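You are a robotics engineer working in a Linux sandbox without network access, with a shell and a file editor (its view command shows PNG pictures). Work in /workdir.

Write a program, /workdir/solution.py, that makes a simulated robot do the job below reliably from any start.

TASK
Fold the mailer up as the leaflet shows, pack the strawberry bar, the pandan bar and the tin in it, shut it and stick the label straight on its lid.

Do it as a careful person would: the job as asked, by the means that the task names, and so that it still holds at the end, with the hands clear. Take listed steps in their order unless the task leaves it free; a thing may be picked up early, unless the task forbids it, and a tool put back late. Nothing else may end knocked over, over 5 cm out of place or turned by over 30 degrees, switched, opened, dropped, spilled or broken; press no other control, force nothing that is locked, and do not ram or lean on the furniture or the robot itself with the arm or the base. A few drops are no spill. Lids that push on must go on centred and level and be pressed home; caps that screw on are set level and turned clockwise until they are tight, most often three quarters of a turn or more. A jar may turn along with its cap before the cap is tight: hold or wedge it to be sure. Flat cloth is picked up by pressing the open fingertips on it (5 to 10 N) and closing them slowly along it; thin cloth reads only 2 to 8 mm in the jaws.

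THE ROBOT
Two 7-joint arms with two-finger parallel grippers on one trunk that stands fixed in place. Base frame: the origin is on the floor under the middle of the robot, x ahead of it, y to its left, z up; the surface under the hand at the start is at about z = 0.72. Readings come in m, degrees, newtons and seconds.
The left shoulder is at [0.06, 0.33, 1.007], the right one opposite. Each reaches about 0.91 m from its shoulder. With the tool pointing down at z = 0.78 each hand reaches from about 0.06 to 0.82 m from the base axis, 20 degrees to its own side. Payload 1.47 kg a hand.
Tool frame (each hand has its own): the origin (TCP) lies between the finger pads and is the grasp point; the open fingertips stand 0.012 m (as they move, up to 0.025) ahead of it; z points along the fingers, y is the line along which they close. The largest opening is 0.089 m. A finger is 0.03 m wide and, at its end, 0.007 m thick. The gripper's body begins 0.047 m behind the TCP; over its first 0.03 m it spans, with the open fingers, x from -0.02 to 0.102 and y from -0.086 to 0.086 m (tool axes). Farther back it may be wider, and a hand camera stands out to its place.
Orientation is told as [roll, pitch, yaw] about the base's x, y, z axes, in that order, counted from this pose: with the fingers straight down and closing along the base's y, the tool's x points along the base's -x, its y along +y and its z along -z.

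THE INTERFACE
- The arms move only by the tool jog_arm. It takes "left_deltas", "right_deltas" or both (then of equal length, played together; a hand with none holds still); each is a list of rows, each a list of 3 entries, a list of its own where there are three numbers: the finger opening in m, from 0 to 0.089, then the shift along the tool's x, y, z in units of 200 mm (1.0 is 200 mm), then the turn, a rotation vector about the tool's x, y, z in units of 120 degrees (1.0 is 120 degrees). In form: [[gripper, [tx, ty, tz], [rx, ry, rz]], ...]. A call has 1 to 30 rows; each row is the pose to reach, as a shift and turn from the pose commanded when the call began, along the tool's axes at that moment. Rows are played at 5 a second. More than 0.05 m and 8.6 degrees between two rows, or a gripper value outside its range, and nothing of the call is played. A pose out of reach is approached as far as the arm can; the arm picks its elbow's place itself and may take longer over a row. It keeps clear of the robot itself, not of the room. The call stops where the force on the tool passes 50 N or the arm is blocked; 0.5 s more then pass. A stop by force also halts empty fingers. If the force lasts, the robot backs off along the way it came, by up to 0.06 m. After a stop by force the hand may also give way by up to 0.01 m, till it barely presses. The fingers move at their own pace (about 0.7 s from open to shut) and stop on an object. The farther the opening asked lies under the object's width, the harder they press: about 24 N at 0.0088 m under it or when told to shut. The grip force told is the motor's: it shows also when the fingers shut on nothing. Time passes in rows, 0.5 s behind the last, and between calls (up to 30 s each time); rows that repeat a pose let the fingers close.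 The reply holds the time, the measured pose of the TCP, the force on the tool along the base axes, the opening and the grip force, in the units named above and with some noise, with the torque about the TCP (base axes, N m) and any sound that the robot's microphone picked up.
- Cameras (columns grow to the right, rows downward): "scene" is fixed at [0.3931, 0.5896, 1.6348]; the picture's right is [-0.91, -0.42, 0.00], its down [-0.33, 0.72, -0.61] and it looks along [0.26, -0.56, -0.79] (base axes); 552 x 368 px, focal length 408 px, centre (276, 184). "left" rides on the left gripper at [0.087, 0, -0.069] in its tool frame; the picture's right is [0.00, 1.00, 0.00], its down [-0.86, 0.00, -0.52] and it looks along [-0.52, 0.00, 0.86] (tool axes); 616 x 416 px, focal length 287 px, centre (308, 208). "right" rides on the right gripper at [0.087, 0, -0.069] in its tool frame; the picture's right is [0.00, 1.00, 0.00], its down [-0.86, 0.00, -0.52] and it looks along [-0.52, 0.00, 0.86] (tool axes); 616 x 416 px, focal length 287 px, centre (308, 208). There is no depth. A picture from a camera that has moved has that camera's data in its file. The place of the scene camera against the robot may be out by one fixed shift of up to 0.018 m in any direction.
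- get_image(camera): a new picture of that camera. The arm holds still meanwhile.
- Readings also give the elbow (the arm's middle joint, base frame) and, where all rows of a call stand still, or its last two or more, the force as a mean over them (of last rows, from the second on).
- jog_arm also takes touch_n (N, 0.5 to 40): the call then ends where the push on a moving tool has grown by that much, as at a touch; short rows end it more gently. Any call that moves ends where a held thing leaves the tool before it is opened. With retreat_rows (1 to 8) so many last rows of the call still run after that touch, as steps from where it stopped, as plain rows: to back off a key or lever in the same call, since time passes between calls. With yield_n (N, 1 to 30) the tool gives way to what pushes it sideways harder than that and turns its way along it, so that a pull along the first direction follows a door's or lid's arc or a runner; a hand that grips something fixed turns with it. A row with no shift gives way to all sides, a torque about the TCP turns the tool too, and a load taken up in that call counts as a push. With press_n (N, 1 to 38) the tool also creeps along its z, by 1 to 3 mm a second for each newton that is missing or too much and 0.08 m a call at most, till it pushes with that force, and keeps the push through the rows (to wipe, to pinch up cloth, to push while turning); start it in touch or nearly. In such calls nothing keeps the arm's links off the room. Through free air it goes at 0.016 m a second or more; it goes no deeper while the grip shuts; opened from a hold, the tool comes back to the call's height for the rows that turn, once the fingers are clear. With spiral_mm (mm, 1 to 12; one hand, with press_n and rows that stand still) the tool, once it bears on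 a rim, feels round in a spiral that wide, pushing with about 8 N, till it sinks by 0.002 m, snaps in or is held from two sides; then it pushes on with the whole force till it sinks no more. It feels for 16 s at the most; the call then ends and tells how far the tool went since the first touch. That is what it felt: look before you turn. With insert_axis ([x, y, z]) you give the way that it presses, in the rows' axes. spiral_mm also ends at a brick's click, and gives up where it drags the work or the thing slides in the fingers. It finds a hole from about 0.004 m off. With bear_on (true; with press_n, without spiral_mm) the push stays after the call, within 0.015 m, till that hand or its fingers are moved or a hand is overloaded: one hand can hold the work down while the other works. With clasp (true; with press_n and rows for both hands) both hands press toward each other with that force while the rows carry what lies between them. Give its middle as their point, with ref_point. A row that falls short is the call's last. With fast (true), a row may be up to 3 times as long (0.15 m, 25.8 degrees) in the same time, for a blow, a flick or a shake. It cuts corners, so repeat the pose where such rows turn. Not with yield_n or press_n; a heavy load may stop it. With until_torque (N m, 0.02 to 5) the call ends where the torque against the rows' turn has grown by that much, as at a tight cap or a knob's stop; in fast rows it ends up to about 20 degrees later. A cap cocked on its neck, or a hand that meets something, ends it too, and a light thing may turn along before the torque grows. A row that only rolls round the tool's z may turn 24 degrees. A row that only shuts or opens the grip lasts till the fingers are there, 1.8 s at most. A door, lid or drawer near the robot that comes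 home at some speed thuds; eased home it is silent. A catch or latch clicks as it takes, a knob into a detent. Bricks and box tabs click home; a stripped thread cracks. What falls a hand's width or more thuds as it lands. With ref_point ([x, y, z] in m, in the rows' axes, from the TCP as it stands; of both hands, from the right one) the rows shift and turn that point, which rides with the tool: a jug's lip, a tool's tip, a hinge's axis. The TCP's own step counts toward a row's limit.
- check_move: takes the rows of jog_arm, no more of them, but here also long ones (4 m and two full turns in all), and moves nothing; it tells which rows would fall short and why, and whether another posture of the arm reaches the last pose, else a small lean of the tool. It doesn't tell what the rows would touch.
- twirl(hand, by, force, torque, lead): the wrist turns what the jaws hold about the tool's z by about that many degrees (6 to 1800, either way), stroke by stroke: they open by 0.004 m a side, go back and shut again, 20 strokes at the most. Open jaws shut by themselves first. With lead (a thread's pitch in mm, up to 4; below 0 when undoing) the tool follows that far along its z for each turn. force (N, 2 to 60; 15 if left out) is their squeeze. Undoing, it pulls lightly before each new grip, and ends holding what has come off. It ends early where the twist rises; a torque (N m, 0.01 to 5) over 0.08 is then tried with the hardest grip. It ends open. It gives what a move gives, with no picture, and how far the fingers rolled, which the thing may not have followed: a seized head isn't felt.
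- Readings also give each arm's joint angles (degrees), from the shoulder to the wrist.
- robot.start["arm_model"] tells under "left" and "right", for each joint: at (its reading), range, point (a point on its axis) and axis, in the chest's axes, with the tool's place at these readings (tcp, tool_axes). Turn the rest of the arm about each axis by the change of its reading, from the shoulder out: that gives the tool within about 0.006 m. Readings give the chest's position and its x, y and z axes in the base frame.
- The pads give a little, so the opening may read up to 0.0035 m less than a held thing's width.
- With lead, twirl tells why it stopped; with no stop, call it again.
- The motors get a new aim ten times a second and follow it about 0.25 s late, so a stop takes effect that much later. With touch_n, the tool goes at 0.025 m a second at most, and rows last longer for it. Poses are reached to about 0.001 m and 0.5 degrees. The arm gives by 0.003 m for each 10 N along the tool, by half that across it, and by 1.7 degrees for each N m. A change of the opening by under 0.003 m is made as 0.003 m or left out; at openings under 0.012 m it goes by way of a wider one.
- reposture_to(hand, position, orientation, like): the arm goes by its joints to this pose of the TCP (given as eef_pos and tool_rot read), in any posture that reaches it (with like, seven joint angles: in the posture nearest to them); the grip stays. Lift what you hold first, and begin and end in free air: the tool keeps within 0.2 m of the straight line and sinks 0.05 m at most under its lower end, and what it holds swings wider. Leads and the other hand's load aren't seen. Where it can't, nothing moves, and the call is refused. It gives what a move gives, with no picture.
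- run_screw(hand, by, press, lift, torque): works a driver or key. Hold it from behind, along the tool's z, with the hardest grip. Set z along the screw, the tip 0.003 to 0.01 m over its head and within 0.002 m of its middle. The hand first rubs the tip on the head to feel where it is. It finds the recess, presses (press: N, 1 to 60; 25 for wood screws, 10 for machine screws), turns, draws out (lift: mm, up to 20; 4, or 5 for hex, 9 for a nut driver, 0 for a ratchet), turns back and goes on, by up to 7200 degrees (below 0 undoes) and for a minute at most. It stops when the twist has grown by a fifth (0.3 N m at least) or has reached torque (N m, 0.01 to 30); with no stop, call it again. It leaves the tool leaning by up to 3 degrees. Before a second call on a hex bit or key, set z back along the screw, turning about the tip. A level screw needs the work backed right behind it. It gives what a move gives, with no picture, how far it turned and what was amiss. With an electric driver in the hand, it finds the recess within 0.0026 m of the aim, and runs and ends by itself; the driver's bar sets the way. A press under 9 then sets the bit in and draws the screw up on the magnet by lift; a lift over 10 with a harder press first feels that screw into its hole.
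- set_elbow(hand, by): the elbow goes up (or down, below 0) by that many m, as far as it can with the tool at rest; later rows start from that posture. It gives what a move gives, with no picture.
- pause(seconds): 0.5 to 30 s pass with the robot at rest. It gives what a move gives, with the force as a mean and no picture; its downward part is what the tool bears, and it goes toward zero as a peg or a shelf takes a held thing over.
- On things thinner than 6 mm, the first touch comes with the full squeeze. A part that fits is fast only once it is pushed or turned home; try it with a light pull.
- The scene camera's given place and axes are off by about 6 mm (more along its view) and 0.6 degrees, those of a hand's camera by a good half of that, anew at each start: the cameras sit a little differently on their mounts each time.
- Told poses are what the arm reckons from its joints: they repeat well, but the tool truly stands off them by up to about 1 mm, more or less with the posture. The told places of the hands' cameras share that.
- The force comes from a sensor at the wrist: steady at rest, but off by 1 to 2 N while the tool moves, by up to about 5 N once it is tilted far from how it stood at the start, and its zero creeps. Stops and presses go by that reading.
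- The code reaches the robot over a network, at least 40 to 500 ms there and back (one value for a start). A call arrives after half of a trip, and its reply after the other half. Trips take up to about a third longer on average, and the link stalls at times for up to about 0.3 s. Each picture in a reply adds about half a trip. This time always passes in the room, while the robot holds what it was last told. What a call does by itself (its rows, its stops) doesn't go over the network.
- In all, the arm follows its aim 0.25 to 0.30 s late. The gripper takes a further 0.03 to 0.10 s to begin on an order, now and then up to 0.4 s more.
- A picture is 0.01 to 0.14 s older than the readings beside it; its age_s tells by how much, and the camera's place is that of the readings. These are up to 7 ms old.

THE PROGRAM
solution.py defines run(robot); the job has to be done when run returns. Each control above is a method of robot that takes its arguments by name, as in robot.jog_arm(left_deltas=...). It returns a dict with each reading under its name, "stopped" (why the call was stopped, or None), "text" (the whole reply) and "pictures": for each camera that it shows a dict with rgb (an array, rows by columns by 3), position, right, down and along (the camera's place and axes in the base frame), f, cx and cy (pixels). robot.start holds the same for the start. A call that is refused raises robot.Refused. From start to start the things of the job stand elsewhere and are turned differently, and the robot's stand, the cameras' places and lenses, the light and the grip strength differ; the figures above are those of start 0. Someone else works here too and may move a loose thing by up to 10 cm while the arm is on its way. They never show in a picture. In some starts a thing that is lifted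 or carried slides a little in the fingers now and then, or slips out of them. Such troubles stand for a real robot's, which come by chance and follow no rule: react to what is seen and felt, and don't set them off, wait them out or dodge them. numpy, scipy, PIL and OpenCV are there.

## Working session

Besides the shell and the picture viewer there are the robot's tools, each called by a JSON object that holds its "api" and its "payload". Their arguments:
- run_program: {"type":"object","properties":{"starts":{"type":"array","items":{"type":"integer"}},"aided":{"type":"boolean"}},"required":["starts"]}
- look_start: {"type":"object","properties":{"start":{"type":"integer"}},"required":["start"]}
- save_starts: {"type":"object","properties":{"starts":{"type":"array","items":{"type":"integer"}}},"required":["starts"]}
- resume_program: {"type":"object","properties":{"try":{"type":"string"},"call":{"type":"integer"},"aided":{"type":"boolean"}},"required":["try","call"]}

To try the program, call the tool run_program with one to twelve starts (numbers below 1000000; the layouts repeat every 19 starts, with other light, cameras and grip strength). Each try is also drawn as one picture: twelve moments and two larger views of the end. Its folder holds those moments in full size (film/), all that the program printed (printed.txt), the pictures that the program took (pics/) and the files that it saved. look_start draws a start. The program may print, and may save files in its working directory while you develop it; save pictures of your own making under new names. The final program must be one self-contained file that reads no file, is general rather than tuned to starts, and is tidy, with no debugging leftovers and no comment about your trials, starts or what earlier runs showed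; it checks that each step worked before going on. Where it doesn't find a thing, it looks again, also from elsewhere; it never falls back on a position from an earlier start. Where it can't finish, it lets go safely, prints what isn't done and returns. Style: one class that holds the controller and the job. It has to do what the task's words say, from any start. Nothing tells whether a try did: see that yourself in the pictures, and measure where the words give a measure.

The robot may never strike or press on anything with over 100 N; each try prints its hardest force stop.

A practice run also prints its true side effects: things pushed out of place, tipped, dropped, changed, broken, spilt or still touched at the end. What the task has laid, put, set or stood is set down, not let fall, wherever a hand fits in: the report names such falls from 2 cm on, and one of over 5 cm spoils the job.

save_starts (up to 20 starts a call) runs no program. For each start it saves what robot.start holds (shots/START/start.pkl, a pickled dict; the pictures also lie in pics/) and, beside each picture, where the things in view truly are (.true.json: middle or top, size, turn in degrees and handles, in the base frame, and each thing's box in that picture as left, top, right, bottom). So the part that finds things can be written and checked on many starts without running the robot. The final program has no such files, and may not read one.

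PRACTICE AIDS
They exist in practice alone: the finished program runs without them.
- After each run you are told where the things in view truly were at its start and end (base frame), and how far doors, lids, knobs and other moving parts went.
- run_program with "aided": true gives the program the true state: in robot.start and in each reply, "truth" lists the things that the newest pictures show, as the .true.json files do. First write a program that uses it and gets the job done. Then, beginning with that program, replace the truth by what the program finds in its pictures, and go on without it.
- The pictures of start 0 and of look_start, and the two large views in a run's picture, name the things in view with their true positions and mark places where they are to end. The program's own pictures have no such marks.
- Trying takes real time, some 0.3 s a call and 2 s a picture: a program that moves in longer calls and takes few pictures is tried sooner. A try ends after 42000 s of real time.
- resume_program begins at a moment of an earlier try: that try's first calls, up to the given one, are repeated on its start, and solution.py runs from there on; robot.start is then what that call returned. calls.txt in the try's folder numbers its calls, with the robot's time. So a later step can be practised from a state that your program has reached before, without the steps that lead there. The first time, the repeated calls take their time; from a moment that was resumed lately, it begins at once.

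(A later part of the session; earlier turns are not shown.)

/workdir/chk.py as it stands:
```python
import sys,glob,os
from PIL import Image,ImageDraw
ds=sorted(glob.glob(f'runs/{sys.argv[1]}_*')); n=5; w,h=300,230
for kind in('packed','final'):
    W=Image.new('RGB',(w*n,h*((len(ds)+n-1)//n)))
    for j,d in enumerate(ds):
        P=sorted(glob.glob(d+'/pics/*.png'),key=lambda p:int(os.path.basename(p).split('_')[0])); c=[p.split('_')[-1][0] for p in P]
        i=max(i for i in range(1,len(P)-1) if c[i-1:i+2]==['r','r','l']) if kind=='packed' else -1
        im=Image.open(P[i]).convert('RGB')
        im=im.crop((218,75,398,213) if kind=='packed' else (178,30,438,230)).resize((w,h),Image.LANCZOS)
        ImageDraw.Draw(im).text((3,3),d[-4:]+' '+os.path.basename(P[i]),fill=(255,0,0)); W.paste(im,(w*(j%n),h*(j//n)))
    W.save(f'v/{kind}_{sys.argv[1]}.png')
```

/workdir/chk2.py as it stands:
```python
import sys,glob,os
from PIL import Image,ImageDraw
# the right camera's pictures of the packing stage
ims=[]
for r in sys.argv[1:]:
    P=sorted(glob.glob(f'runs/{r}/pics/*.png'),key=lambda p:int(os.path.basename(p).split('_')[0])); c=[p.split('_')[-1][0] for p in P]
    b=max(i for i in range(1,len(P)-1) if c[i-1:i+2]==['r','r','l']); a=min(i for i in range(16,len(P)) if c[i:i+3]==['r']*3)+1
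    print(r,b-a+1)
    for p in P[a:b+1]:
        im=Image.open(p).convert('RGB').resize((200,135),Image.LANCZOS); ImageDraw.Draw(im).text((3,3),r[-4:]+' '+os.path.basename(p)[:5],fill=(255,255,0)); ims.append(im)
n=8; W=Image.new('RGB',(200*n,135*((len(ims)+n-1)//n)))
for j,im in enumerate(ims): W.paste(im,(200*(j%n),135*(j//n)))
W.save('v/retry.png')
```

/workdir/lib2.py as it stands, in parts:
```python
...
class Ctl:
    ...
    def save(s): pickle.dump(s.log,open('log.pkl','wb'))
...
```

View /workdir/v/retry.png

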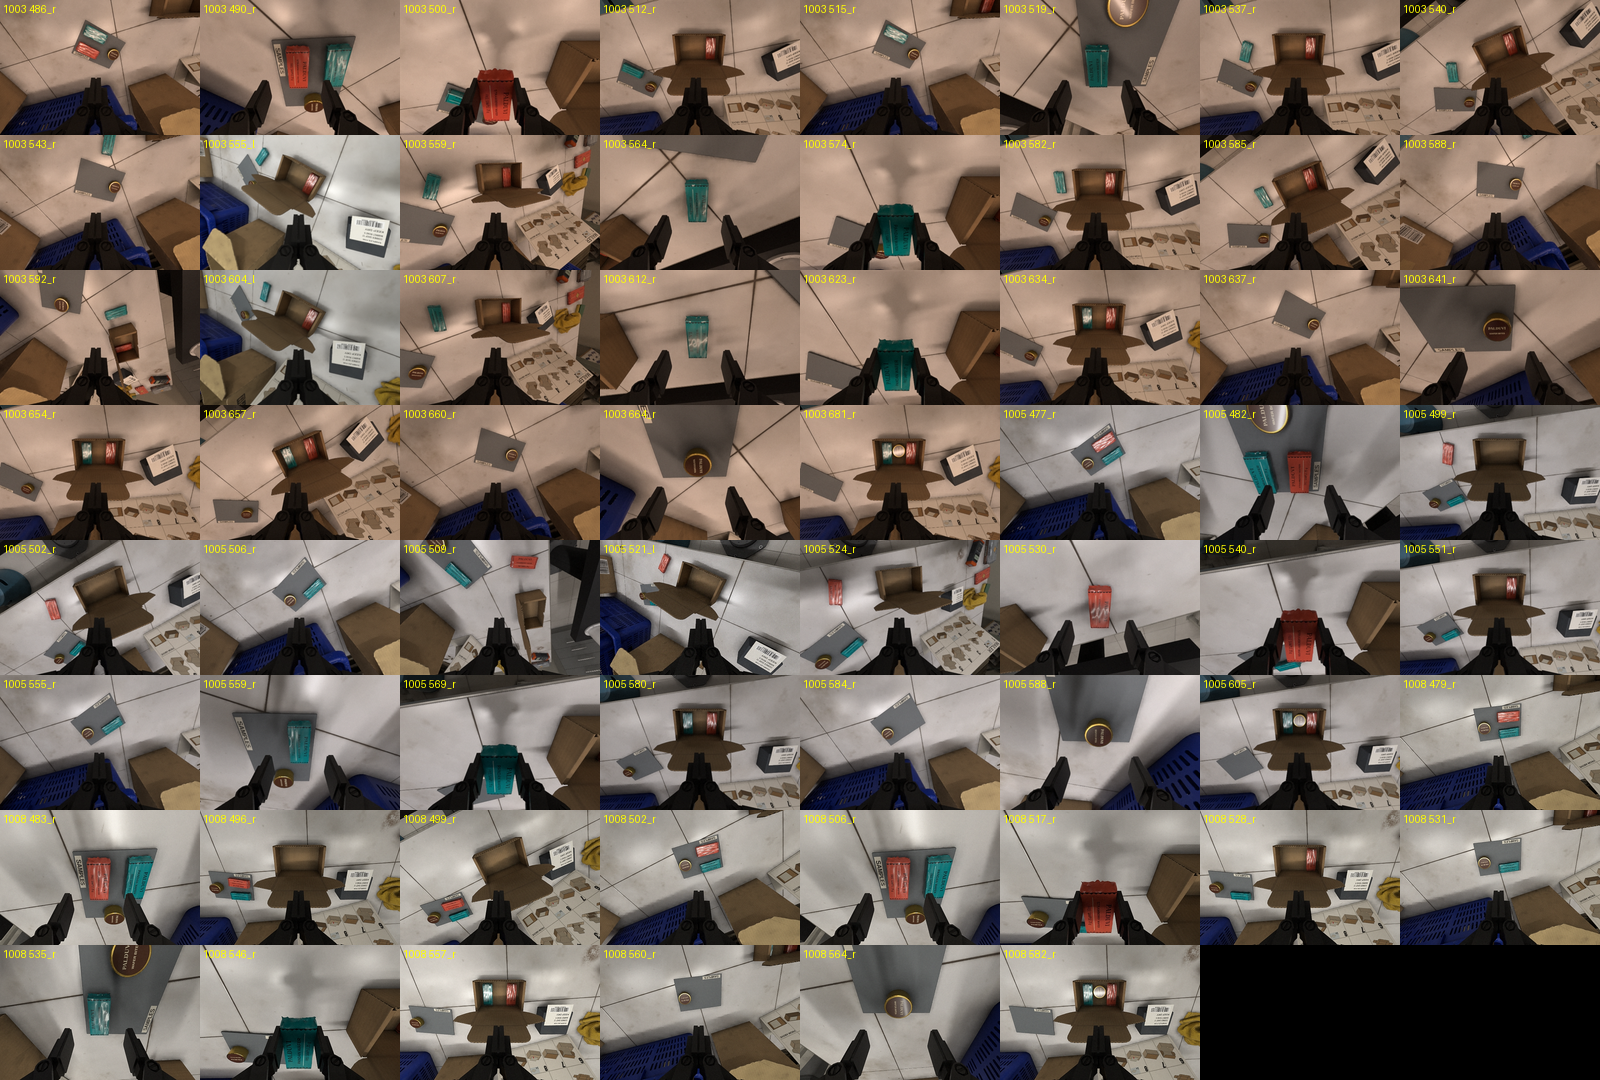

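{"api": "run_program", "payload": {"starts": [1010,1011,1012,1013,1014,1015,1016,1017,1018], "aided": false}}

```text
start 1010: the program ran to its end; ended at 1355 s after 723 calls; force stops 1, the hardest at 50 N; side effects: none; picture: runs/090_start1010/film.png
truly, at the start (base frame, m): mailer middle [0.424, 0.041, 0.721], turned -94.0 degrees; strawberry bar middle [0.528, -0.361, 0.735], turned -4.0 degrees; mailer inside top [0.428, 0.041, 0.723], turned -94.0 degrees; pandan bar middle [0.531, -0.287, 0.735], turned -1.0 degrees; tin middle [0.637, -0.331, 0.738], turned -2.0 degrees; label middle [0.532, 0.311, 0.795], turned -101.0 degrees; sample board middle [0.569, -0.333, 0.723], turned -2.0 degrees; mailer right inner wall middle [0.41, -0.171, 0.721], turned to 0.0 degrees (shut 90.0, open 0.0); mailer right wall top middle [0.412, -0.131, 0.721], turned to 0.0 degrees (shut 90.0, open 0.0); mailer left outer wall middle [0.433, 0.172, 0.721], turned to -0.0 degrees (shut 90.0, open 0.0); mailer left back ear middle [0.524, 0.15, 0.721], turned to 0.0 degrees (shut 90.0, open 0.0); mailer left wall top middle [0.436, 0.212, 0.721], turned to 0.0 degrees (shut 90.0, open 0.0); mailer left front ear middle [0.34, 0.162, 0.721], turned to -0.0 degrees (shut 90.0, open 0.0); mailer back wall middle [0.518, 0.034, 0.721], turned to -0.0 degrees (shut 90.0, open 0.0); mailer left inner wall middle [0.439, 0.253, 0.721], turned to 0.0 degrees (shut 90.0, open 0.0); mailer right outer wall middle [0.415, -0.09, 0.721], turned to -0.0 degrees (shut 90.0, open 0.0)
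truly, at the end (base frame, m): label middle [0.445, -0.019, 0.796], turned -98.0 degrees; barcode reader middle [0.34, 0.59, 0.742], turned -30.0 degrees; label feeder middle [0.568, 0.303, 0.757], turned -101.0 degrees; sample board middle [0.569, -0.333, 0.723], turned -2.0 degrees; mailer right wall top middle [0.437, -0.089, 0.797], turned to 89.0 degrees (shut 90.0, open 0.0); mailer left wall top middle [0.463, 0.089, 0.796], turned to 91.3 degrees (shut 90.0, open 0.0); mailer right outer wall middle [0.436, -0.092, 0.759], turned to 89.6 degrees (shut 90.0, open 0.0); mailer left outer wall middle [0.464, 0.093, 0.759], turned to 89.6 degrees (shut 90.0, open 0.0); mailer right inner wall middle [0.437, -0.085, 0.76], turned to 90.5 degrees (shut 90.0, open 0.0); mailer left lid wing middle [0.464, 0.081, 0.766], turned to 90.5 degrees (shut 90.0, open 0.0)
truly, parts that move: mailer right inner wall turns from 90 (shut) to 0 (open) degrees: 0 at the start, 0 to 109.8 on the way, 90.5 at the end; mailer right wall top turns from 90 (shut) to 0 (open) degrees: 0 at the start, -0.3 to 90.2 on the way, 89 at the end; mailer left outer wall turns from 90 (shut) to 0 (open) degrees: -0 at the start, -0 to 90.3 on the way, 89.6 at the end; mailer left back ear turns from 90 (shut) to 0 (open) degrees: 0 at the start, -73.5 to 154.5 on the way, 89.5 at the end; mailer left wall top turns from 90 (shut) to 0 (open) degrees: 0 at the start, -0.4 to 97.9 on the way, 91.3 at the end; mailer left front ear turns from 90 (shut) to 0 (open) degrees: -0 at the start, -68.5 to 156.2 on the way, 89.5 at the end; mailer back wall turns from 90 (shut) to 0 (open) degrees: -0 at the start, -0 to 161.1 on the way, 90.9 at the end; mailer left inner wall turns from 90 (shut) to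 0 (open) degrees: 0 at the start, -0.1 to 109.6 on the way, 88.2 at the end
Looking again: the right arm was stopped on its way.
Trying again: something is in the way of the fingers at the pandan bar.

start 1011: the program ran to its end; ended at 1489 s after 723 calls; force stops 0; side effects: none; picture: runs/090_start1011/film.png
truly, at the start (base frame, m): mailer middle [0.377, -0.013, 0.721], turned -76.0 degrees; strawberry bar middle [0.533, -0.263, 0.735], turned -100.0 degrees; mailer inside top [0.381, -0.012, 0.723], turned -76.0 degrees; pandan bar middle [0.606, -0.274, 0.735], turned -97.0 degrees; tin middle [0.552, -0.375, 0.738], turned -98.0 degrees; label middle [0.566, 0.267, 0.795], turned -106.0 degrees; mailer back wall middle [0.469, 0.009, 0.721], turned to -0.0 degrees (shut 90.0, open 0.0); mailer left back ear middle [0.44, 0.12, 0.721], turned to 0.0 degrees (shut 90.0, open 0.0); mailer lid middle [0.558, 0.03, 0.721], turned to -0.0 degrees (shut 90.0, open 0.0); mailer left lid wing middle [0.532, 0.137, 0.721], turned to 0.0 degrees (shut 90.0, open 0.0); sample board middle [0.557, -0.307, 0.723], turned -98.0 degrees; mailer left outer wall middle [0.346, 0.114, 0.721], turned to -0.0 degrees (shut 90.0, open 0.0); mailer left wall top middle [0.337, 0.154, 0.721], turned to 0.0 degrees (shut 90.0, open 0.0); mailer right back ear middle [0.494, -0.104, 0.721], turned to 0.0 degrees (shut 90.0, open 0.0); mailer right lid wing middle [0.584, -0.077, 0.721], turned to 0.0 degrees (shut 90.0, open 0.0); mailer left inner wall middle [0.327, 0.193, 0.721], turned to 0.0 degrees (shut 90.0, open 0.0)
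truly, at the end (base frame, m): label middle [0.448, -0.041, 0.796], turned -99.0 degrees; barcode reader middle [0.34, 0.54, 0.742], turned -30.0 degrees; sample board middle [0.557, -0.307, 0.723], turned -98.0 degrees; mailer right wall top middle [0.435, -0.113, 0.796], turned to 91.1 degrees (shut 90.0, open 0.0); label feeder middle [0.601, 0.257, 0.757], turned -106.0 degrees; mailer right outer wall middle [0.434, -0.116, 0.759], turned to 89.6 degrees (shut 90.0, open 0.0); mailer right lid wing middle [0.438, -0.104, 0.766], turned to 91.2 degrees (shut 90.0, open 0.0); mailer right inner wall middle [0.435, -0.109, 0.759], turned to 88.3 degrees (shut 90.0, open 0.0); mailer left wall top middle [0.462, 0.066, 0.796], turned to 93.6 degrees (shut 90.0, open 0.0); yellow t-shirt middle [0.671, 0.553, 0.752], its own corners (two of the hem, then the upper outer ends) [[0.675, 0.474, 0.721], [0.667, 0.546, 0.721], [0.769, 0.602, 0.721], [0.594, 0.498, 0.721]], the middle of its top edge [0.694, 0.637, 0.725], 21% lying open; mailer left outer wall middle [0.463, 0.069, 0.759], turned to 89.7 degrees (shut 90.0, open 0.0); strawberry wafer pack middle [0.52, 0.685, 0.731], turned -86.0 degrees
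truly, parts that move: mailer back wall turns from 90 (shut) to 0 (open) degrees: -0 at the start, -0 to 161.3 on the way, 90.9 at the end; mailer left back ear turns from 90 (shut) to 0 (open) degrees: 0 at the start, -74.2 to 153.5 on the way, 89.5 at the end; mailer lid turns from 90 (shut) to 0 (open) degrees: -0 at the start, -1.5 to 91.5 on the way, 91.5 at the end; mailer left lid wing turns from 90 (shut) to 0 (open) degrees: 0 at the start, 0 to 154.3 on the way, 90.7 at the end; mailer left outer wall turns from 90 (shut) to 0 (open) degrees: -0 at the start, -0 to 90.3 on the way, 89.7 at the end; mailer left wall top turns from 90 (shut) to 0 (open) degrees: 0 at the start, -0.4 to 97.9 on the way, 93.6 at the end; mailer right back ear turns from 90 (shut) to 0 (open) degrees: 0 at the start, -74.2 to 153 on the way, 89.5 at the end; mailer right lid wing turns from 90 (shut) to 0 (open) degrees: 0 at the start, 0 to 155.2 on the way, 91.2 at the end
Trying again: the pandan bar is not in the hand.

start 1012: the program ran to its end; ended at 1486 s after 745 calls; force stops 0; side effects: none; picture: runs/090_start1012/film.png
truly, at the start (base frame, m): mailer middle [0.388, 0.1, 0.721], turned -88.0 degrees; strawberry bar middle [0.686, -0.116, 0.735], turned 180.0 degrees; mailer inside top [0.392, 0.1, 0.723], turned -88.0 degrees; pandan bar middle [0.688, -0.19, 0.735], turned -177.0 degrees; tin middle [0.579, -0.154, 0.738], turned -178.0 degrees; label middle [0.562, 0.351, 0.795], turned -107.0 degrees; near empty carton flap middle [0.779, -0.085, 1.004], turned to 212.0 degrees (shut 0.0, open 190.0); mailer left back ear middle [0.478, 0.218, 0.721], turned to 0.0 degrees (shut 90.0, open 0.0); mailer left outer wall middle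 [0.385, 0.231, 0.721], turned to -0.0 degrees (shut 90.0, open 0.0); mailer back wall middle [0.483, 0.103, 0.721], turned to -0.0 degrees (shut 90.0, open 0.0); mailer left wall top middle [0.383, 0.272, 0.721], turned to 0.0 degrees (shut 90.0, open 0.0); sample board middle [0.647, -0.147, 0.723], turned -178.0 degrees; mailer right inner wall middle [0.395, -0.112, 0.721], turned to 0.0 degrees (shut 90.0, open 0.0); mailer left front ear middle [0.293, 0.213, 0.721], turned to -0.0 degrees (shut 90.0, open 0.0); mailer left lid wing middle [0.571, 0.216, 0.721], turned to 0.0 degrees (shut 90.0, open 0.0); mailer left inner wall middle [0.382, 0.312, 0.721], turned to 0.0 degrees (shut 90.0, open 0.0)
truly, at the end (base frame, m): label middle [0.448, -0.043, 0.796], turned -98.0 degrees; label feeder middle [0.597, 0.34, 0.757], turned -107.0 degrees; mailer right wall top middle [0.437, -0.116, 0.797], turned to 88.8 degrees (shut 90.0, open 0.0); barcode reader middle [0.34, 0.64, 0.742], turned -30.0 degrees; mailer right outer wall middle [0.437, -0.119, 0.759], turned to 89.6 degrees (shut 90.0, open 0.0); mailer right lid wing middle [0.441, -0.108, 0.766], turned to 90.9 degrees (shut 90.0, open 0.0); mailer right inner wall middle [0.438, -0.112, 0.76], turned to 90.7 degrees (shut 90.0, open 0.0); mailer left wall top middle [0.463, 0.063, 0.796], turned to 90.7 degrees (shut 90.0, open 0.0)
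truly, parts that move: near empty carton flap turns from 0 (shut) to 190 (open) degrees: 212 at the start, 212 to 212 on the way, 212 at the end; mailer left back ear turns from 90 (shut) to 0 (open) degrees: 0 at the start, -74.4 to 149.8 on the way, 89.5 at the end; mailer left outer wall turns from 90 (shut) to 0 (open) degrees: -0 at the start, -0 to 90.3 on the way, 89.6 at the end; mailer back wall turns from 90 (shut) to 0 (open) degrees: -0 at the start, -0 to 161.3 on the way, 90.9 at the end; mailer left wall top turns from 90 (shut) to 0 (open) degrees: 0 at the start, 0 to 91.8 on the way, 90.7 at the end; mailer right inner wall turns from 90 (shut) to 0 (open) degrees: 0 at the start, 0 to 108.7 on the way, 90.7 at the end; mailer left front ear turns from 90 (shut) to 0 (open) degrees: -0 at the start, -68.2 to 154.8 on the way, 89.5 at the end; mailer left lid wing turns from 90 (shut) to 0 (open) degrees: 0 at the start, 0 to 153.9 on the way, 90.3 at the end
Trying again: the tin is not in the hand.

start 1013: the program ran to its end; ended at 1670 s after 725 calls; force stops 0; side effects: none; picture: runs/090_start1013/film.png
truly, at the start (base frame, m): mailer middle [0.401, 0.029, 0.721], turned -77.0 degrees; strawberry bar middle [0.456, -0.284, 0.735], turned -88.0 degrees; mailer inside top [0.405, 0.03, 0.723], turned -77.0 degrees; pandan bar middle [0.53, -0.279, 0.735], turned -85.0 degrees; tin middle [0.499, -0.39, 0.738], turned -86.0 degrees; label middle [0.583, 0.296, 0.795], turned -97.0 degrees; mailer back wall middle [0.493, 0.05, 0.721], turned to -0.0 degrees (shut 90.0, open 0.0); mailer left back ear middle [0.466, 0.162, 0.721], turned to 0.0 degrees (shut 90.0, open 0.0); mailer left outer wall middle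 [0.372, 0.157, 0.721], turned to -0.0 degrees (shut 90.0, open 0.0); mailer lid middle [0.583, 0.07, 0.721], turned to -0.0 degrees (shut 90.0, open 0.0); mailer left lid wing middle [0.558, 0.177, 0.721], turned to 0.0 degrees (shut 90.0, open 0.0); mailer left wall top middle [0.364, 0.197, 0.721], turned to 0.0 degrees (shut 90.0, open 0.0); mailer front wall middle [0.31, 0.009, 0.721], turned to 0.0 degrees (shut 90.0, open 0.0); mailer right back ear middle [0.516, -0.063, 0.721], turned to 0.0 degrees (shut 90.0, open 0.0); mailer left front ear middle [0.286, 0.121, 0.721], turned to -0.0 degrees (shut 90.0, open 0.0); mailer left inner wall middle [0.355, 0.236, 0.721], turned to 0.0 degrees (shut 90.0, open 0.0)
truly, at the end (base frame, m): label middle [0.449, -0.042, 0.796], turned -97.0 degrees; sample board middle [0.489, -0.322, 0.723], turned -86.0 degrees; barcode reader middle [0.34, 0.59, 0.742], turned -30.0 degrees; mailer right wall top middle [0.437, -0.115, 0.796], turned to 93.5 degrees (shut 90.0, open 0.0); label feeder middle [0.62, 0.292, 0.757], turned -97.0 degrees; mailer right outer wall middle [0.436, -0.118, 0.759], turned to 89.7 degrees (shut 90.0, open 0.0); mailer right lid wing middle [0.44, -0.106, 0.766], turned to 91.2 degrees (shut 90.0, open 0.0); mailer right inner wall middle [0.437, -0.111, 0.759], turned to 85.9 degrees (shut 90.0, open 0.0); mailer left wall top middle [0.461, 0.064, 0.796], turned to 93.7 degrees (shut 90.0, open 0.0); mailer left outer wall middle [0.461, 0.067, 0.759], turned to 89.7 degrees (shut 90.0, open 0.0)
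truly, parts that move: mailer back wall turns from 90 (shut) to 0 (open) degrees: -0 at the start, -0 to 161.1 on the way, 90.9 at the end; mailer left back ear turns from 90 (shut) to 0 (open) degrees: 0 at the start, -73.7 to 154.2 on the way, 89.5 at the end; mailer left outer wall turns from 90 (shut) to 0 (open) degrees: -0 at the start, -0 to 90.3 on the way, 89.7 at the end; mailer lid turns from 90 (shut) to 0 (open) degrees: -0 at the start, -1.3 to 91.5 on the way, 91.5 at the end; mailer left lid wing turns from 90 (shut) to 0 (open) degrees: 0 at the start, -0.6 to 155.2 on the way, 91.6 at the end; mailer left wall top turns from 90 (shut) to 0 (open) degrees: 0 at the start, -0.2 to 98.1 on the way, 93.7 at the end; mailer front wall turns from 90 (shut) to 0 (open) degrees: 0 at the start, 0 to 160.6 on the way, 89.4 at the end; mailer right back ear turns from 90 (shut) to 0 (open) degrees: 0 at the start, -73.7 to 154.3 on the way, 89.5 at the end

start 1014: the program ran to its end; ended at 1323 s after 712 calls; force stops 0; side effects: none; picture: runs/090_start1014/film.png
truly, at the start (base frame, m): mailer middle [0.419, 0.091, 0.721], turned -111.0 degrees; strawberry bar middle [0.591, -0.273, 0.735], turned 83.0 degrees; mailer inside top [0.423, 0.09, 0.723], turned -111.0 degrees; pandan bar middle [0.517, -0.266, 0.735], turned 86.0 degrees; tin middle [0.566, -0.162, 0.738], turned 85.0 degrees; label middle [0.564, 0.363, 0.795], turned -74.0 degrees; sample board middle [0.565, -0.231, 0.723], turned 85.0 degrees; mailer left outer wall middle [0.467, 0.213, 0.721], turned to -0.0 degrees (shut 90.0, open 0.0); mailer right lid wing middle [0.553, -0.079, 0.721], turned to 0.0 degrees (shut 90.0, open 0.0); mailer left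 front ear middle [0.375, 0.232, 0.721], turned to -0.0 degrees (shut 90.0, open 0.0); mailer left wall top middle [0.481, 0.251, 0.721], turned to 0.0 degrees (shut 90.0, open 0.0); mailer front wall middle [0.332, 0.125, 0.721], turned to 0.0 degrees (shut 90.0, open 0.0); mailer left back ear middle [0.547, 0.165, 0.721], turned to 0.0 degrees (shut 90.0, open 0.0); mailer right back ear middle [0.464, -0.05, 0.721], turned to 0.0 degrees (shut 90.0, open 0.0); mailer back wall middle [0.507, 0.057, 0.721], turned to -0.0 degrees (shut 90.0, open 0.0); near empty carton flap middle [0.779, -0.084, 1.004], turned to 212.0 degrees (shut 0.0, open 190.0)
truly, at the end (base frame, m): label middle [0.438, -0.042, 0.796], turned -98.0 degrees; label feeder middle [0.599, 0.373, 0.757], turned -74.0 degrees; mailer right wall top middle [0.427, -0.114, 0.796], turned to 93.5 degrees (shut 90.0, open 0.0); barcode reader middle [0.34, 0.64, 0.742], turned -30.0 degrees; mailer right outer wall middle [0.426, -0.118, 0.759], turned to 89.7 degrees (shut 90.0, open 0.0); mailer right lid wing middle [0.43, -0.106, 0.766], turned to 90.7 degrees (shut 90.0, open 0.0); sample board middle [0.565, -0.231, 0.723], turned 85.0 degrees; mailer left outer wall middle [0.453, 0.067, 0.759], turned to 89.6 degrees (shut 90.0, open 0.0)
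truly, parts that move: mailer left outer wall turns from 90 (shut) to 0 (open) degrees: -0 at the start, -0 to 90.3 on the way, 89.6 at the end; mailer right lid wing turns from 90 (shut) to 0 (open) degrees: 0 at the start, -0.6 to 155.1 on the way, 90.7 at the end; mailer left front ear turns from 90 (shut) to 0 (open) degrees: -0 at the start, -70.3 to 155.9 on the way, 89.5 at the end; mailer left wall top turns from 90 (shut) to 0 (open) degrees: 0 at the start, -0.3 to 88.7 on the way, 87.5 at the end; mailer front wall turns from 90 (shut) to 0 (open) degrees: 0 at the start, 0 to 160.3 on the way, 89.4 at the end; mailer left back ear turns from 90 (shut) to 0 (open) degrees: 0 at the start, -73.2 to 151.6 on the way, 89.5 at the end; mailer right back ear turns from 90 (shut) to 0 (open) degrees: 0 at the start, -73.2 to 153.7 on the way, 89.5 at the end; mailer back wall turns from 90 (shut) to 0 (open) degrees: -0 at the start, -0 to 161 on the way, 90.9 at the end

start 1015: the program ran to its end; ended at 1396 s after 683 calls; force stops 0; side effects: none; picture: runs/090_start1015/film.png
truly, at the start (base frame, m): mailer middle [0.415, 0.062, 0.721], turned -90.0 degrees; strawberry bar middle [0.591, -0.286, 0.735], turned 170.0 degrees; mailer inside top [0.419, 0.062, 0.723], turned -90.0 degrees; pandan bar middle [0.581, -0.359, 0.735], turned 173.0 degrees; tin middle [0.479, -0.305, 0.738], turned 172.0 degrees; label middle [0.549, 0.342, 0.795], turned -88.0 degrees; sample board middle [0.547, -0.31, 0.723], turned 172.0 degrees; mailer front wall middle [0.321, 0.063, 0.721], turned to 0.0 degrees (shut 90.0, open 0.0); near empty carton flap middle [0.779, -0.134, 1.004], turned to 212.0 degrees (shut 0.0, open 190.0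); mailer left front ear middle [0.323, 0.178, 0.721], turned to -0.0 degrees (shut 90.0, open 0.0); mailer left outer wall middle [0.415, 0.193, 0.721], turned to -0.0 degrees (shut 90.0, open 0.0); mailer left wall top middle [0.416, 0.234, 0.721], turned to 0.0 degrees (shut 90.0, open 0.0); mailer back wall middle [0.509, 0.062, 0.721], turned to -0.0 degrees (shut 90.0, open 0.0); mailer left back ear middle [0.508, 0.177, 0.721], turned to 0.0 degrees (shut 90.0, open 0.0); mailer right inner wall middle [0.413, -0.15, 0.721], turned to 0.0 degrees (shut 90.0, open 0.0); pandan wafer multipack middle [0.801, -0.458, 0.889], turned 87.0 degrees
truly, at the end (base frame, m): label middle [0.451, -0.043, 0.796], turned -98.0 degrees; barcode reader middle [0.34, 0.59, 0.742], turned -30.0 degrees; label feeder middle [0.586, 0.343, 0.757], turned -88.0 degrees; sample board middle [0.547, -0.31, 0.723], turned 172.0 degrees; mailer right wall top middle [0.438, -0.115, 0.796], turned to 92.6 degrees (shut 90.0, open 0.0); mailer right outer wall middle [0.438, -0.118, 0.759], turned to 89.6 degrees (shut 90.0, open 0.0); mailer right lid wing middle [0.442, -0.107, 0.766], turned to 90.8 degrees (shut 90.0, open 0.0); mailer left wall top middle [0.465, 0.064, 0.796], turned to 92.2 degrees (shut 90.0, open 0.0)
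truly, parts that move: mailer front wall turns from 90 (shut) to 0 (open) degrees: 0 at the start, 0 to 159.1 on the way, 89.4 at the end; near empty carton flap turns from 0 (shut) to 190 (open) degrees: 212 at the start, 212 to 212 on the way, 212 at the end; mailer left front ear turns from 90 (shut) to 0 (open) degrees: -0 at the start, -65.9 to 159.3 on the way, 89.5 at the end; mailer left outer wall turns from 90 (shut) to 0 (open) degrees: -0 at the start, -0 to 90.3 on the way, 89.6 at the end; mailer left wall top turns from 90 (shut) to 0 (open) degrees: 0 at the start, -0.4 to 97.4 on the way, 92.2 at the end; mailer back wall turns from 90 (shut) to 0 (open) degrees: -0 at the start, -0 to 161 on the way, 90.9 at the end; mailer left back ear turns from 90 (shut) to 0 (open) degrees: 0 at the start, -73.1 to 154.4 on the way, 89.5 at the end; mailer right inner wall turns from 90 (shut) to 0 (open) degrees: 0 at the start, 0 to 109.9 on the way, 86.9 at the end

start 1016: the program ran to its end; ended at 1286 s after 670 calls; force stops 0; side effects: none; picture: runs/090_start1016/film.png
truly, at the start (base frame, m): mailer middle [0.451, 0.027, 0.721], turned -72.0 degrees; strawberry bar middle [0.627, -0.183, 0.735], turned -86.0 degrees; mailer inside top [0.455, 0.028, 0.723], turned -72.0 degrees; pandan bar middle [0.701, -0.176, 0.735], turned -83.0 degrees; tin middle [0.673, -0.287, 0.738], turned -84.0 degrees; label middle [0.662, 0.394, 0.795], turned -97.0 degrees; mailer right inner wall middle [0.518, -0.174, 0.721], turned to 0.0 degrees (shut 90.0, open 0.0); sample board middle [0.661, -0.22, 0.723], turned -84.0 degrees; mailer left wall top middle [0.397, 0.19, 0.721], turned to 0.0 degrees (shut 90.0, open 0.0);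 mailer right wall top middle [0.505, -0.136, 0.721], turned to 0.0 degrees (shut 90.0, open 0.0); mailer left outer wall middle [0.41, 0.151, 0.721], turned to -0.0 degrees (shut 90.0, open 0.0); mailer left inner wall middle [0.384, 0.228, 0.721], turned to 0.0 degrees (shut 90.0, open 0.0); mailer left back ear middle [0.502, 0.166, 0.721], turned to 0.0 degrees (shut 90.0, open 0.0); mailer left front ear middle [0.327, 0.107, 0.721], turned to -0.0 degrees (shut 90.0, open 0.0); mailer right outer wall middle [0.493, -0.097, 0.721], turned to -0.0 degrees (shut 90.0, open 0.0); mailer right front ear middle [0.4, -0.111, 0.721], turned to -0.0 degrees (shut 90.0, open 0.0)
truly, at the end (base frame, m): label middle [0.45, -0.018, 0.796], turned -99.0 degrees; barcode reader middle [0.44, 0.64, 0.742], turned -30.0 degrees; mailer right wall top middle [0.438, -0.09, 0.796], turned to 90.8 degrees (shut 90.0, open 0.0); mailer left wall top middle [0.464, 0.088, 0.797], turned to 90.2 degrees (shut 90.0, open 0.0); mailer right outer wall middle [0.438, -0.094, 0.759], turned to 89.6 degrees (shut 90.0, open 0.0); mailer left outer wall middle [0.465, 0.092, 0.759], turned to 89.6 degrees (shut 90.0, open 0.0); label feeder middle [0.698, 0.389, 0.757], turned -97.0 degrees
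truly, parts that move: mailer right inner wall turns from 90 (shut) to 0 (open) degrees: 0 at the start, 0 to 109.1 on the way, 88.6 at the end; mailer left wall top turns from 90 (shut) to 0 (open) degrees: 0 at the start, -0.4 to 91.4 on the way, 90.2 at the end; mailer right wall top turns from 90 (shut) to 0 (open) degrees: 0 at the start, -0.4 to 97.9 on the way, 90.8 at the end; mailer left outer wall turns from 90 (shut) to 0 (open) degrees: -0 at the start, -0 to 90.3 on the way, 89.6 at the end; mailer left inner wall turns from 90 (shut) to 0 (open) degrees: 0 at the start, -0.1 to 109.2 on the way, 89.2 at the end; mailer left back ear turns from 90 (shut) to 0 (open) degrees: 0 at the start, -74.7 to 151.2 on the way, 89.5 at the end; mailer left front ear turns from 90 (shut) to 0 (open) degrees: -0 at the start, -64.9 to 155.1 on the way, 89.5 at the end; mailer right outer wall turns from 90 (shut) to 0 (open) degrees: -0 at the start, -0 to 90.3 on the way, 89.6 at the end

start 1017: the program ran to its end; ended at 1426 s after 670 calls; force stops 0; side effects: none; picture: runs/090_start1017/film.png
truly, at the start (base frame, m): mailer middle [0.504, 0.124, 0.721], turned -88.0 degrees; strawberry bar middle [0.639, -0.143, 0.735], turned -104.0 degrees; mailer inside top [0.508, 0.124, 0.723], turned -88.0 degrees; pandan bar middle [0.711, -0.158, 0.735], turned -101.0 degrees; tin middle [0.652, -0.256, 0.738], turned -102.0 degrees; label middle [0.674, 0.364, 0.795], turned -68.0 degrees; sample board middle [0.66, -0.188, 0.723], turned -102.0 degrees; mailer left outer wall middle [0.499, 0.255, 0.721], turned to -0.0 degrees (shut 90.0, open 0.0); mailer left wall top middle [0.497, 0.296, 0.721], turned to 0.0 degrees (shut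 90.0, open 0.0); mailer left front ear middle [0.407, 0.236, 0.721], turned to -0.0 degrees (shut 90.0, open 0.0); mailer left inner wall middle [0.496, 0.336, 0.721], turned to 0.0 degrees (shut 90.0, open 0.0); mailer right inner wall middle [0.512, -0.088, 0.721], turned to 0.0 degrees (shut 90.0, open 0.0); mailer right wall top middle [0.51, -0.048, 0.721], turned to 0.0 degrees (shut 90.0, open 0.0); mailer left back ear middle [0.592, 0.243, 0.721], turned to 0.0 degrees (shut 90.0, open 0.0); near empty carton flap middle [0.879, -0.085, 1.004], turned to 212.0 degrees (shut 0.0, open 190.0); mailer front wall middle [0.41, 0.121, 0.721], turned to 0.0 degrees (shut 90.0, open 0.0)
truly, at the end (base frame, m): label middle [0.448, -0.044, 0.796], turned -97.0 degrees; mailer right wall top middle [0.438, -0.115, 0.797], turned to 88.5 degrees (shut 90.0, open 0.0); barcode reader middle [0.44, 0.64, 0.742], turned -30.0 degrees; mailer right outer wall middle [0.437, -0.118, 0.759], turned to 89.6 degrees (shut 90.0, open 0.0); mailer right lid wing middle [0.441, -0.107, 0.766], turned to 90.4 degrees (shut 90.0, open 0.0); mailer right inner wall middle [0.438, -0.111, 0.76], turned to 91.0 degrees (shut 90.0, open 0.0); mailer left wall top middle [0.461, 0.064, 0.796], turned to 91.6 degrees (shut 90.0, open 0.0); label feeder middle [0.708, 0.378, 0.757], turned -68.0 degrees; mailer left outer wall middle [0.461, 0.068, 0.759], turned to 89.6 degrees (shut 90.0, open 0.0)
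truly, parts that move: mailer left outer wall turns from 90 (shut) to 0 (open) degrees: -0 at the start, -0 to 90.3 on the way, 89.6 at the end; mailer left wall top turns from 90 (shut) to 0 (open) degrees: 0 at the start, -0.4 to 92.7 on the way, 91.6 at the end; mailer left front ear turns from 90 (shut) to 0 (open) degrees: -0 at the start, -61.4 to 154.7 on the way, 89.5 at the end; mailer left inner wall turns from 90 (shut) to 0 (open) degrees: 0 at the start, -0.1 to 109.4 on the way, 87.9 at the end; mailer right inner wall turns from 90 (shut) to 0 (open) degrees: 0 at the start, 0 to 109.5 on the way, 91 at the end; mailer right wall top turns from 90 (shut) to 0 (open) degrees: 0 at the start, -0.4 to 98.1 on the way, 88.5 at the end; mailer left back ear turns from 90 (shut) to 0 (open) degrees: 0 at the start, -73.9 to 150.4 on the way, 89.5 at the end; near empty carton flap turns from 0 (shut) to 190 (open) degrees: 212 at the start, 212 to 212 on the way, 212 at the end

start 1018: the program ran to its end; ended at 1646 s after 717 calls; force stops 0; side effects: none; picture: runs/090_start1018/film.png
truly, at the start (base frame, m): mailer middle [0.407, 0.073, 0.721], turned -91.0 degrees; strawberry bar middle [0.522, -0.193, 0.735], turned -82.0 degrees; mailer inside top [0.411, 0.073, 0.723], turned -91.0 degrees; pandan bar middle [0.595, -0.18, 0.735], turned -79.0 degrees; tin middle [0.576, -0.293, 0.738], turned -80.0 degrees; label middle [0.591, 0.378, 0.795], turned -83.0 degrees; mailer right inner wall middle [0.402, -0.139, 0.721], turned to 0.0 degrees (shut 90.0, open 0.0); mailer right wall top middle [0.403, -0.099, 0.721], turned to 0.0 degrees (shut 90.0, open 0.0); mailer right outer wall middle [0.404, -0.058, 0.721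], turned to -0.0 degrees (shut 90.0, open 0.0); mailer right back ear middle [0.497, -0.044, 0.721], turned to 0.0 degrees (shut 90.0, open 0.0); sample board middle [0.559, -0.227, 0.723], turned -80.0 degrees; mailer left outer wall middle [0.41, 0.204, 0.721], turned to -0.0 degrees (shut 90.0, open 0.0); mailer left wall top middle [0.411, 0.245, 0.721], turned to 0.0 degrees (shut 90.0, open 0.0); mailer left back ear middle [0.502, 0.186, 0.721], turned to 0.0 degrees (shut 90.0, open 0.0); mailer right front ear middle [0.312, -0.04, 0.721], turned to -0.0 degrees (shut 90.0, open 0.0); mailer left inner wall middle [0.412, 0.285, 0.721], turned to 0.0 degrees (shut 90.0, open 0.0)
truly, at the end (base frame, m): label middle [0.453, -0.03, 0.796], turned -98.0 degrees; label feeder middle [0.628, 0.383, 0.757], turned -83.0 degrees; mailer right wall top middle [0.44, -0.1, 0.796], turned to 93.6 degrees (shut 90.0, open 0.0); sample board middle [0.559, -0.227, 0.723], turned -80.0 degrees; mailer right outer wall middle [0.44, -0.103, 0.759], turned to 89.7 degrees (shut 90.0, open 0.0); barcode reader middle [0.39, 0.69, 0.742], turned -30.0 degrees; mailer right lid wing middle [0.444, -0.092, 0.766], turned to 90.5 degrees (shut 90.0, open 0.0); mailer left outer wall middle [0.465, 0.082, 0.759], turned to 89.6 degrees (shut 90.0, open 0.0)
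truly, parts that move: mailer right inner wall turns from 90 (shut) to 0 (open) degrees: 0 at the start, 0 to 108.1 on the way, 85.8 at the end; mailer right wall top turns from 90 (shut) to 0 (open) degrees: 0 at the start, -0.3 to 98 on the way, 93.6 at the end; mailer right outer wall turns from 90 (shut) to 0 (open) degrees: -0 at the start, -0.1 to 90.3 on the way, 89.7 at the end; mailer right back ear turns from 90 (shut) to 0 (open) degrees: 0 at the start, -72.4 to 152.1 on the way, 89.5 at the end; mailer left outer wall turns from 90 (shut) to 0 (open) degrees: -0 at the start, -0.3 to 90.3 on the way, 89.6 at the end; mailer left wall top turns from 90 (shut) to 0 (open) degrees: 0 at the start, 0 to 89.5 on the way, 87.6 at the end; mailer left back ear turns from 90 (shut) to 0 (open) degrees: 0 at the start, -72.4 to 154.5 on the way, 89.5 at the end; mailer right front ear turns from 90 (shut) to 0 (open) degrees: -0 at the start, -68.6 to 155.3 on the way, 89.5 at the end
```

```bash
cd /workdir; cp solution.py old/c12/final_19of19.py; python3 chk.py 090; python3 - <<'E'
from PIL import Image
a,b=Image.open('/workdir/v/packed_090.png'),Image.open('/workdir/v/final_090.png')
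W=Image.new('RGB',(a.width,a.height*2)); W.paste(a,(0,0)); W.paste(b,(0,a.height)); W.resize((1200,736),Image.LANCZOS).save('/workdir/v/both_090.png')
E
ls runs/090_start1010/pics | grep png | sed 's/.png//;s/ight//;s/eft//' | tr '\n' ' '; cat runs/090_start1010/printed.txt; ls runs/090_start1010/film; grep -v "jog_arm$\|pause$\|get_image$\|reposture_to$" runs/090_start1010/calls.txt | head
```

```text
000_l 000_r 000_scene 010_l 014_l 017_l 021_l 024_l 030_l 036_r 040_r 043_r 047_r 050_r 056_r 082_l 086_r 120_l 123_r 149_l 153_r 192_l 196_r 243_l 248_r 272_l 275_r 287_l 292_r 321_l 324_r 375_l 379_r 391_l 395_r 427_l 430_r 486_l 489_r 502_l 505_r 509_r 513_r 523_r 535_r 538_r 542_r 551_r 554_r 557_r 562_r 572_r 583_r 587_r 591_r 608_r 611_l 614_r 634_l 638_r 658_l 661_r 697_l 700_r 709_l 725_r 732_r 783_r Looking again: the right arm was stopped on its way.
Trying again: something is in the way of the fingers at the pandan bar.
00_0s.png
01_47s.png
02_86s.png
03_145s.png
04_211s.png
05_327s.png
06_453s.png
07_661s.png
08_779s.png
09_966s.png
10_1134s.png
11_1355s.png
```

View /workdir/v/both_090.png

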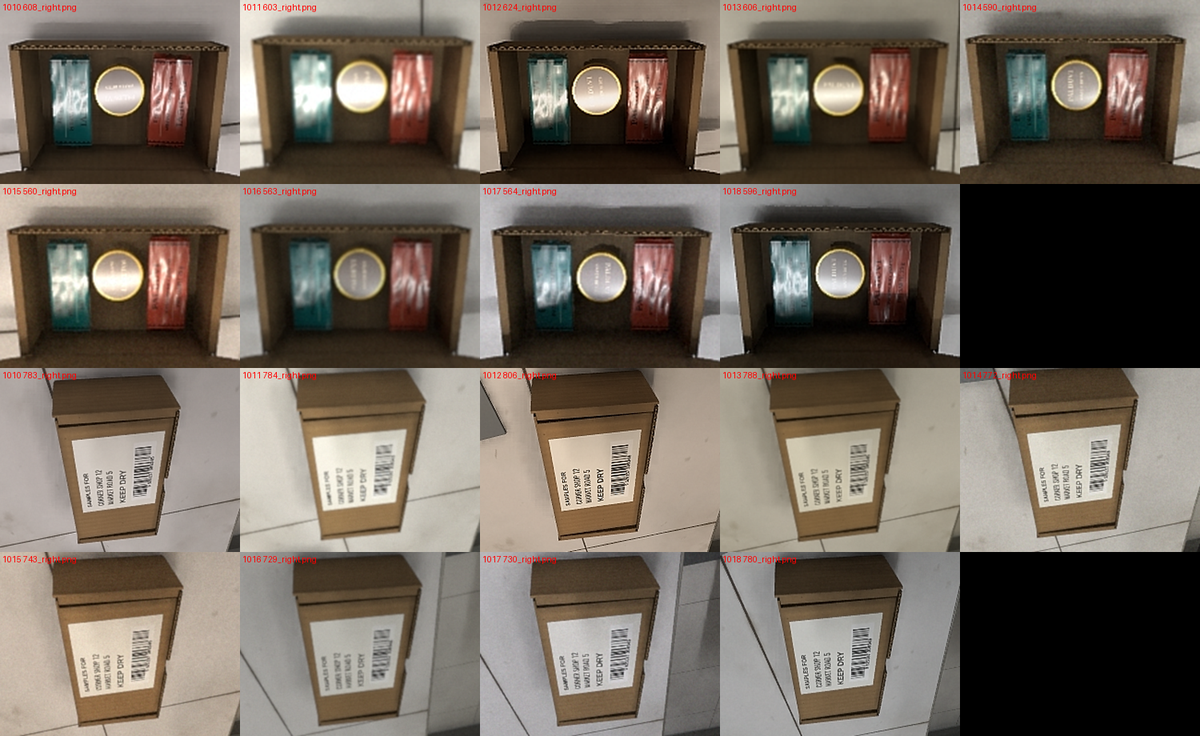

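```bash
cd /workdir && python3 - <<'E'
L=[l.split() for l in open('runs/090_start1010/calls.txt') if l[0].isdigit()]
for a,b in((153,192),(352,376),(458,487)):
    print(' '.join(f"{L[i][0]}{L[i][3][0]}{float(L[i][1])-float(L[i-1][1]):.1f}" for i in range(a,b)),'\n')
E
python3 chk2.py 090_start1010 090_start1011 090_start1012
```

```text
154j2.2 155j2.7 156r1.2 157j1.1 158p1.0 159g0.1 160r6.0 161j1.4 162p1.1 163g0.1 164r6.4 165r1.5 166j3.7 167j2.0 168j1.9 169j1.8 170j1.4 171j1.2 172j1.1 173j1.0 174j1.0 175j1.0 176j1.0 177j1.3 178j1.0 179j1.0 180j1.1 181j1.0 182j1.0 183j1.0 184j1.1 185j1.0 186j1.0 187j1.0 188j1.1 189j1.0 190j1.0 191j1.0 192j1.1 

353j1.0 354j1.1 355j1.0 356j1.0 357j1.1 358j1.0 359r3.8 360j2.5 361j3.4 362j3.5 363j3.2 364j2.8 365r1.7 366j2.9 367j4.4 368j4.3 369j3.0 370j1.3 371j0.8 372j2.0 373j2.3 374j1.4 375r4.1 376p1.1 

459p1.1 460g0.0 461j1.1 462j2.3 463j2.0 464j1.9 465j1.8 466j2.7 467r1.9 468j2.2 469p1.0 470g0.1 471j3.7 472j2.8 473j1.5 474j3.0 475j0.9 476j2.9 477j2.8 478r3.6 479j1.2 480p1.0 481g0.1 482r3.6 483p1.1 484g0.1 485r3.1 486j1.8 487p1.1 

090_start1010 15
090_start1011 16
090_start1012 15
```

View /workdir/v/retry.png

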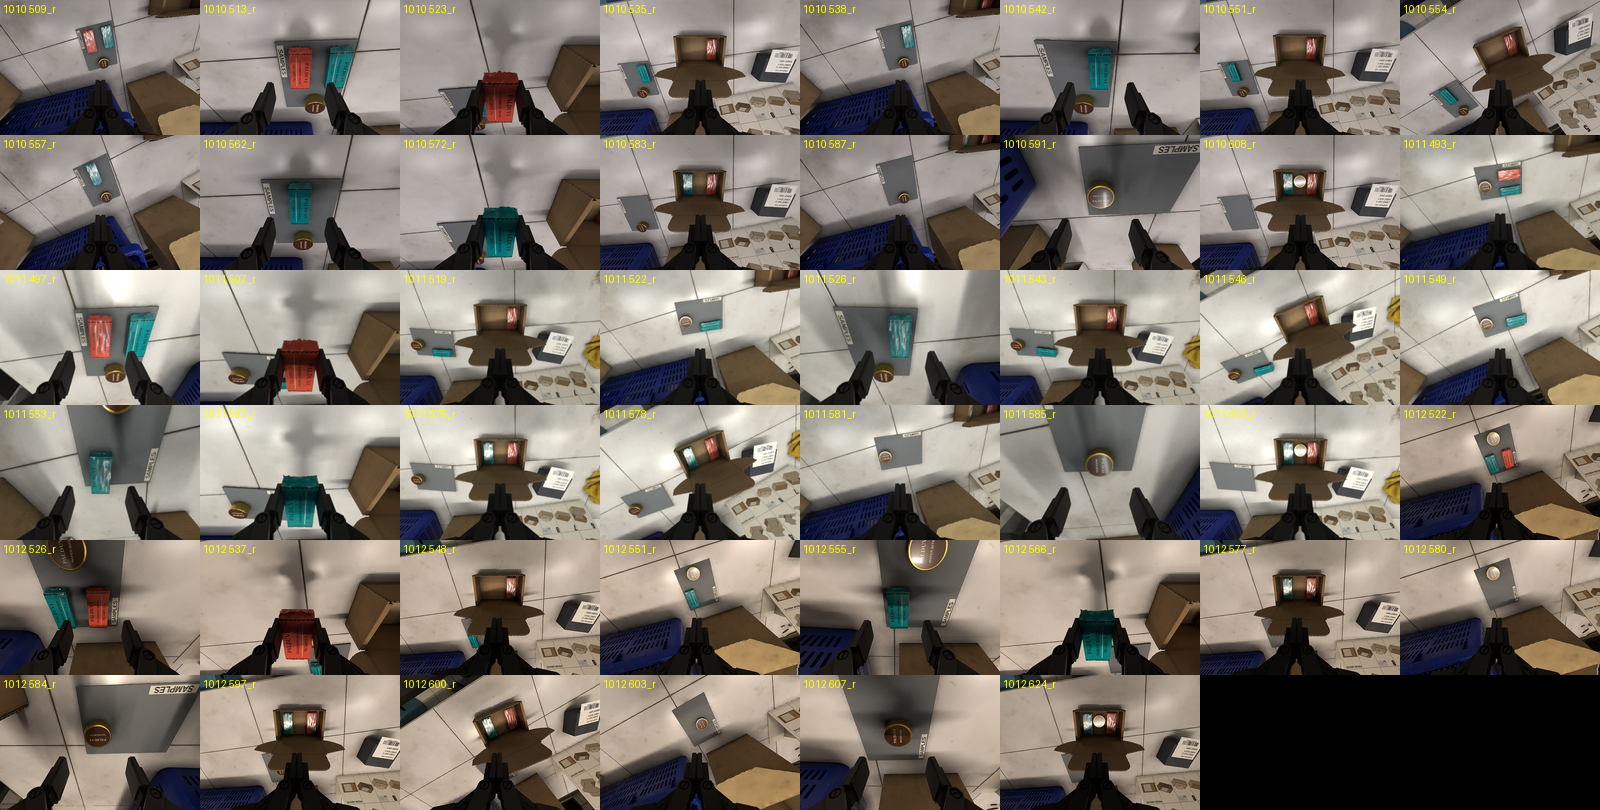

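```bash
cd /workdir && python3 - <<'E'
L=[l.split() for l in open('runs/090_start1010/calls.txt') if l[0].isdigit()]
g=[i for i,l in enumerate(L) if l[3]=='get_image']; print([int(L[i][0]) for i in g])
for k in (18,28,34):
    print(' '.join(f"{L[i][0]}{L[i][3][0]}{float(L[i][1])-float(L[i-1][1]):.1f}" for i in range(max(g[k-1],g[k]-34),g[k])),'\n')
E
```

```text
[8, 11, 14, 17, 20, 24, 29, 32, 35, 38, 41, 45, 65, 68, 96, 99, 121, 124, 159, 163, 206, 210, 232, 235, 246, 250, 277, 280, 328, 332, 343, 347, 377, 380, 434, 437, 449, 452, 456, 460, 470, 481, 484, 488, 497, 500, 503, 507, 517, 528, 531, 535, 552, 555, 558, 577, 581, 600, 603, 637, 640, 649, 664, 671, 721]
125r6.5 126r2.2 127j2.9 128j2.2 129j1.8 130j1.8 131j1.4 132j1.2 133j1.1 134j1.1 135j1.0 136j1.0 137j1.1 138j1.2 139j1.0 140j1.0 141j1.1 142j1.0 143j1.0 144j1.0 145j1.1 146j1.0 147j1.0 148j1.2 149j1.5 150j1.2 151j2.4 152j1.9 153j1.6 154j2.2 155j2.7 156r1.2 157j1.1 158p1.0 

294j1.0 295j1.0 296j1.4 297j2.1 298j1.1 299j1.8 300j3.4 301j2.7 302j1.6 303j0.8 304j2.2 305j1.4 306j1.8 307j1.8 308j2.7 309j1.8 310j3.1 311j1.2 312j2.1 313j1.6 314j1.4 315j1.1 316j1.0 317j1.0 318j1.8 319j1.2 320j2.9 321j2.1 322j1.3 323j1.4 324j1.4 325j1.7 326r2.6 327p1.1 

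400j1.1 401j1.9 402j3.4 403j2.6 404j1.5 405j0.8 406j2.0 407j1.4 408j1.9 409j2.0 410j2.7 411j1.8 412j3.0 413j1.3 414j2.0 415j1.6 416j1.5 417j1.0 418j1.0 419j1.1 420j1.2 421j1.0 422j1.2 423j1.5 424j1.0 425j3.0 426j2.0 427j1.3 428j1.4 429j1.6 430j1.5 431r2.1 432j1.4 433p1.0 
```

```bash
cd /workdir && cat > solution.py <<'E'
def run(robot):
    print(robot.start['stopped']); print(robot.start['text'][:1200])
    robot.get_image(camera='scene'); robot.get_image(camera='right')
E
```

```text
(no output)
```

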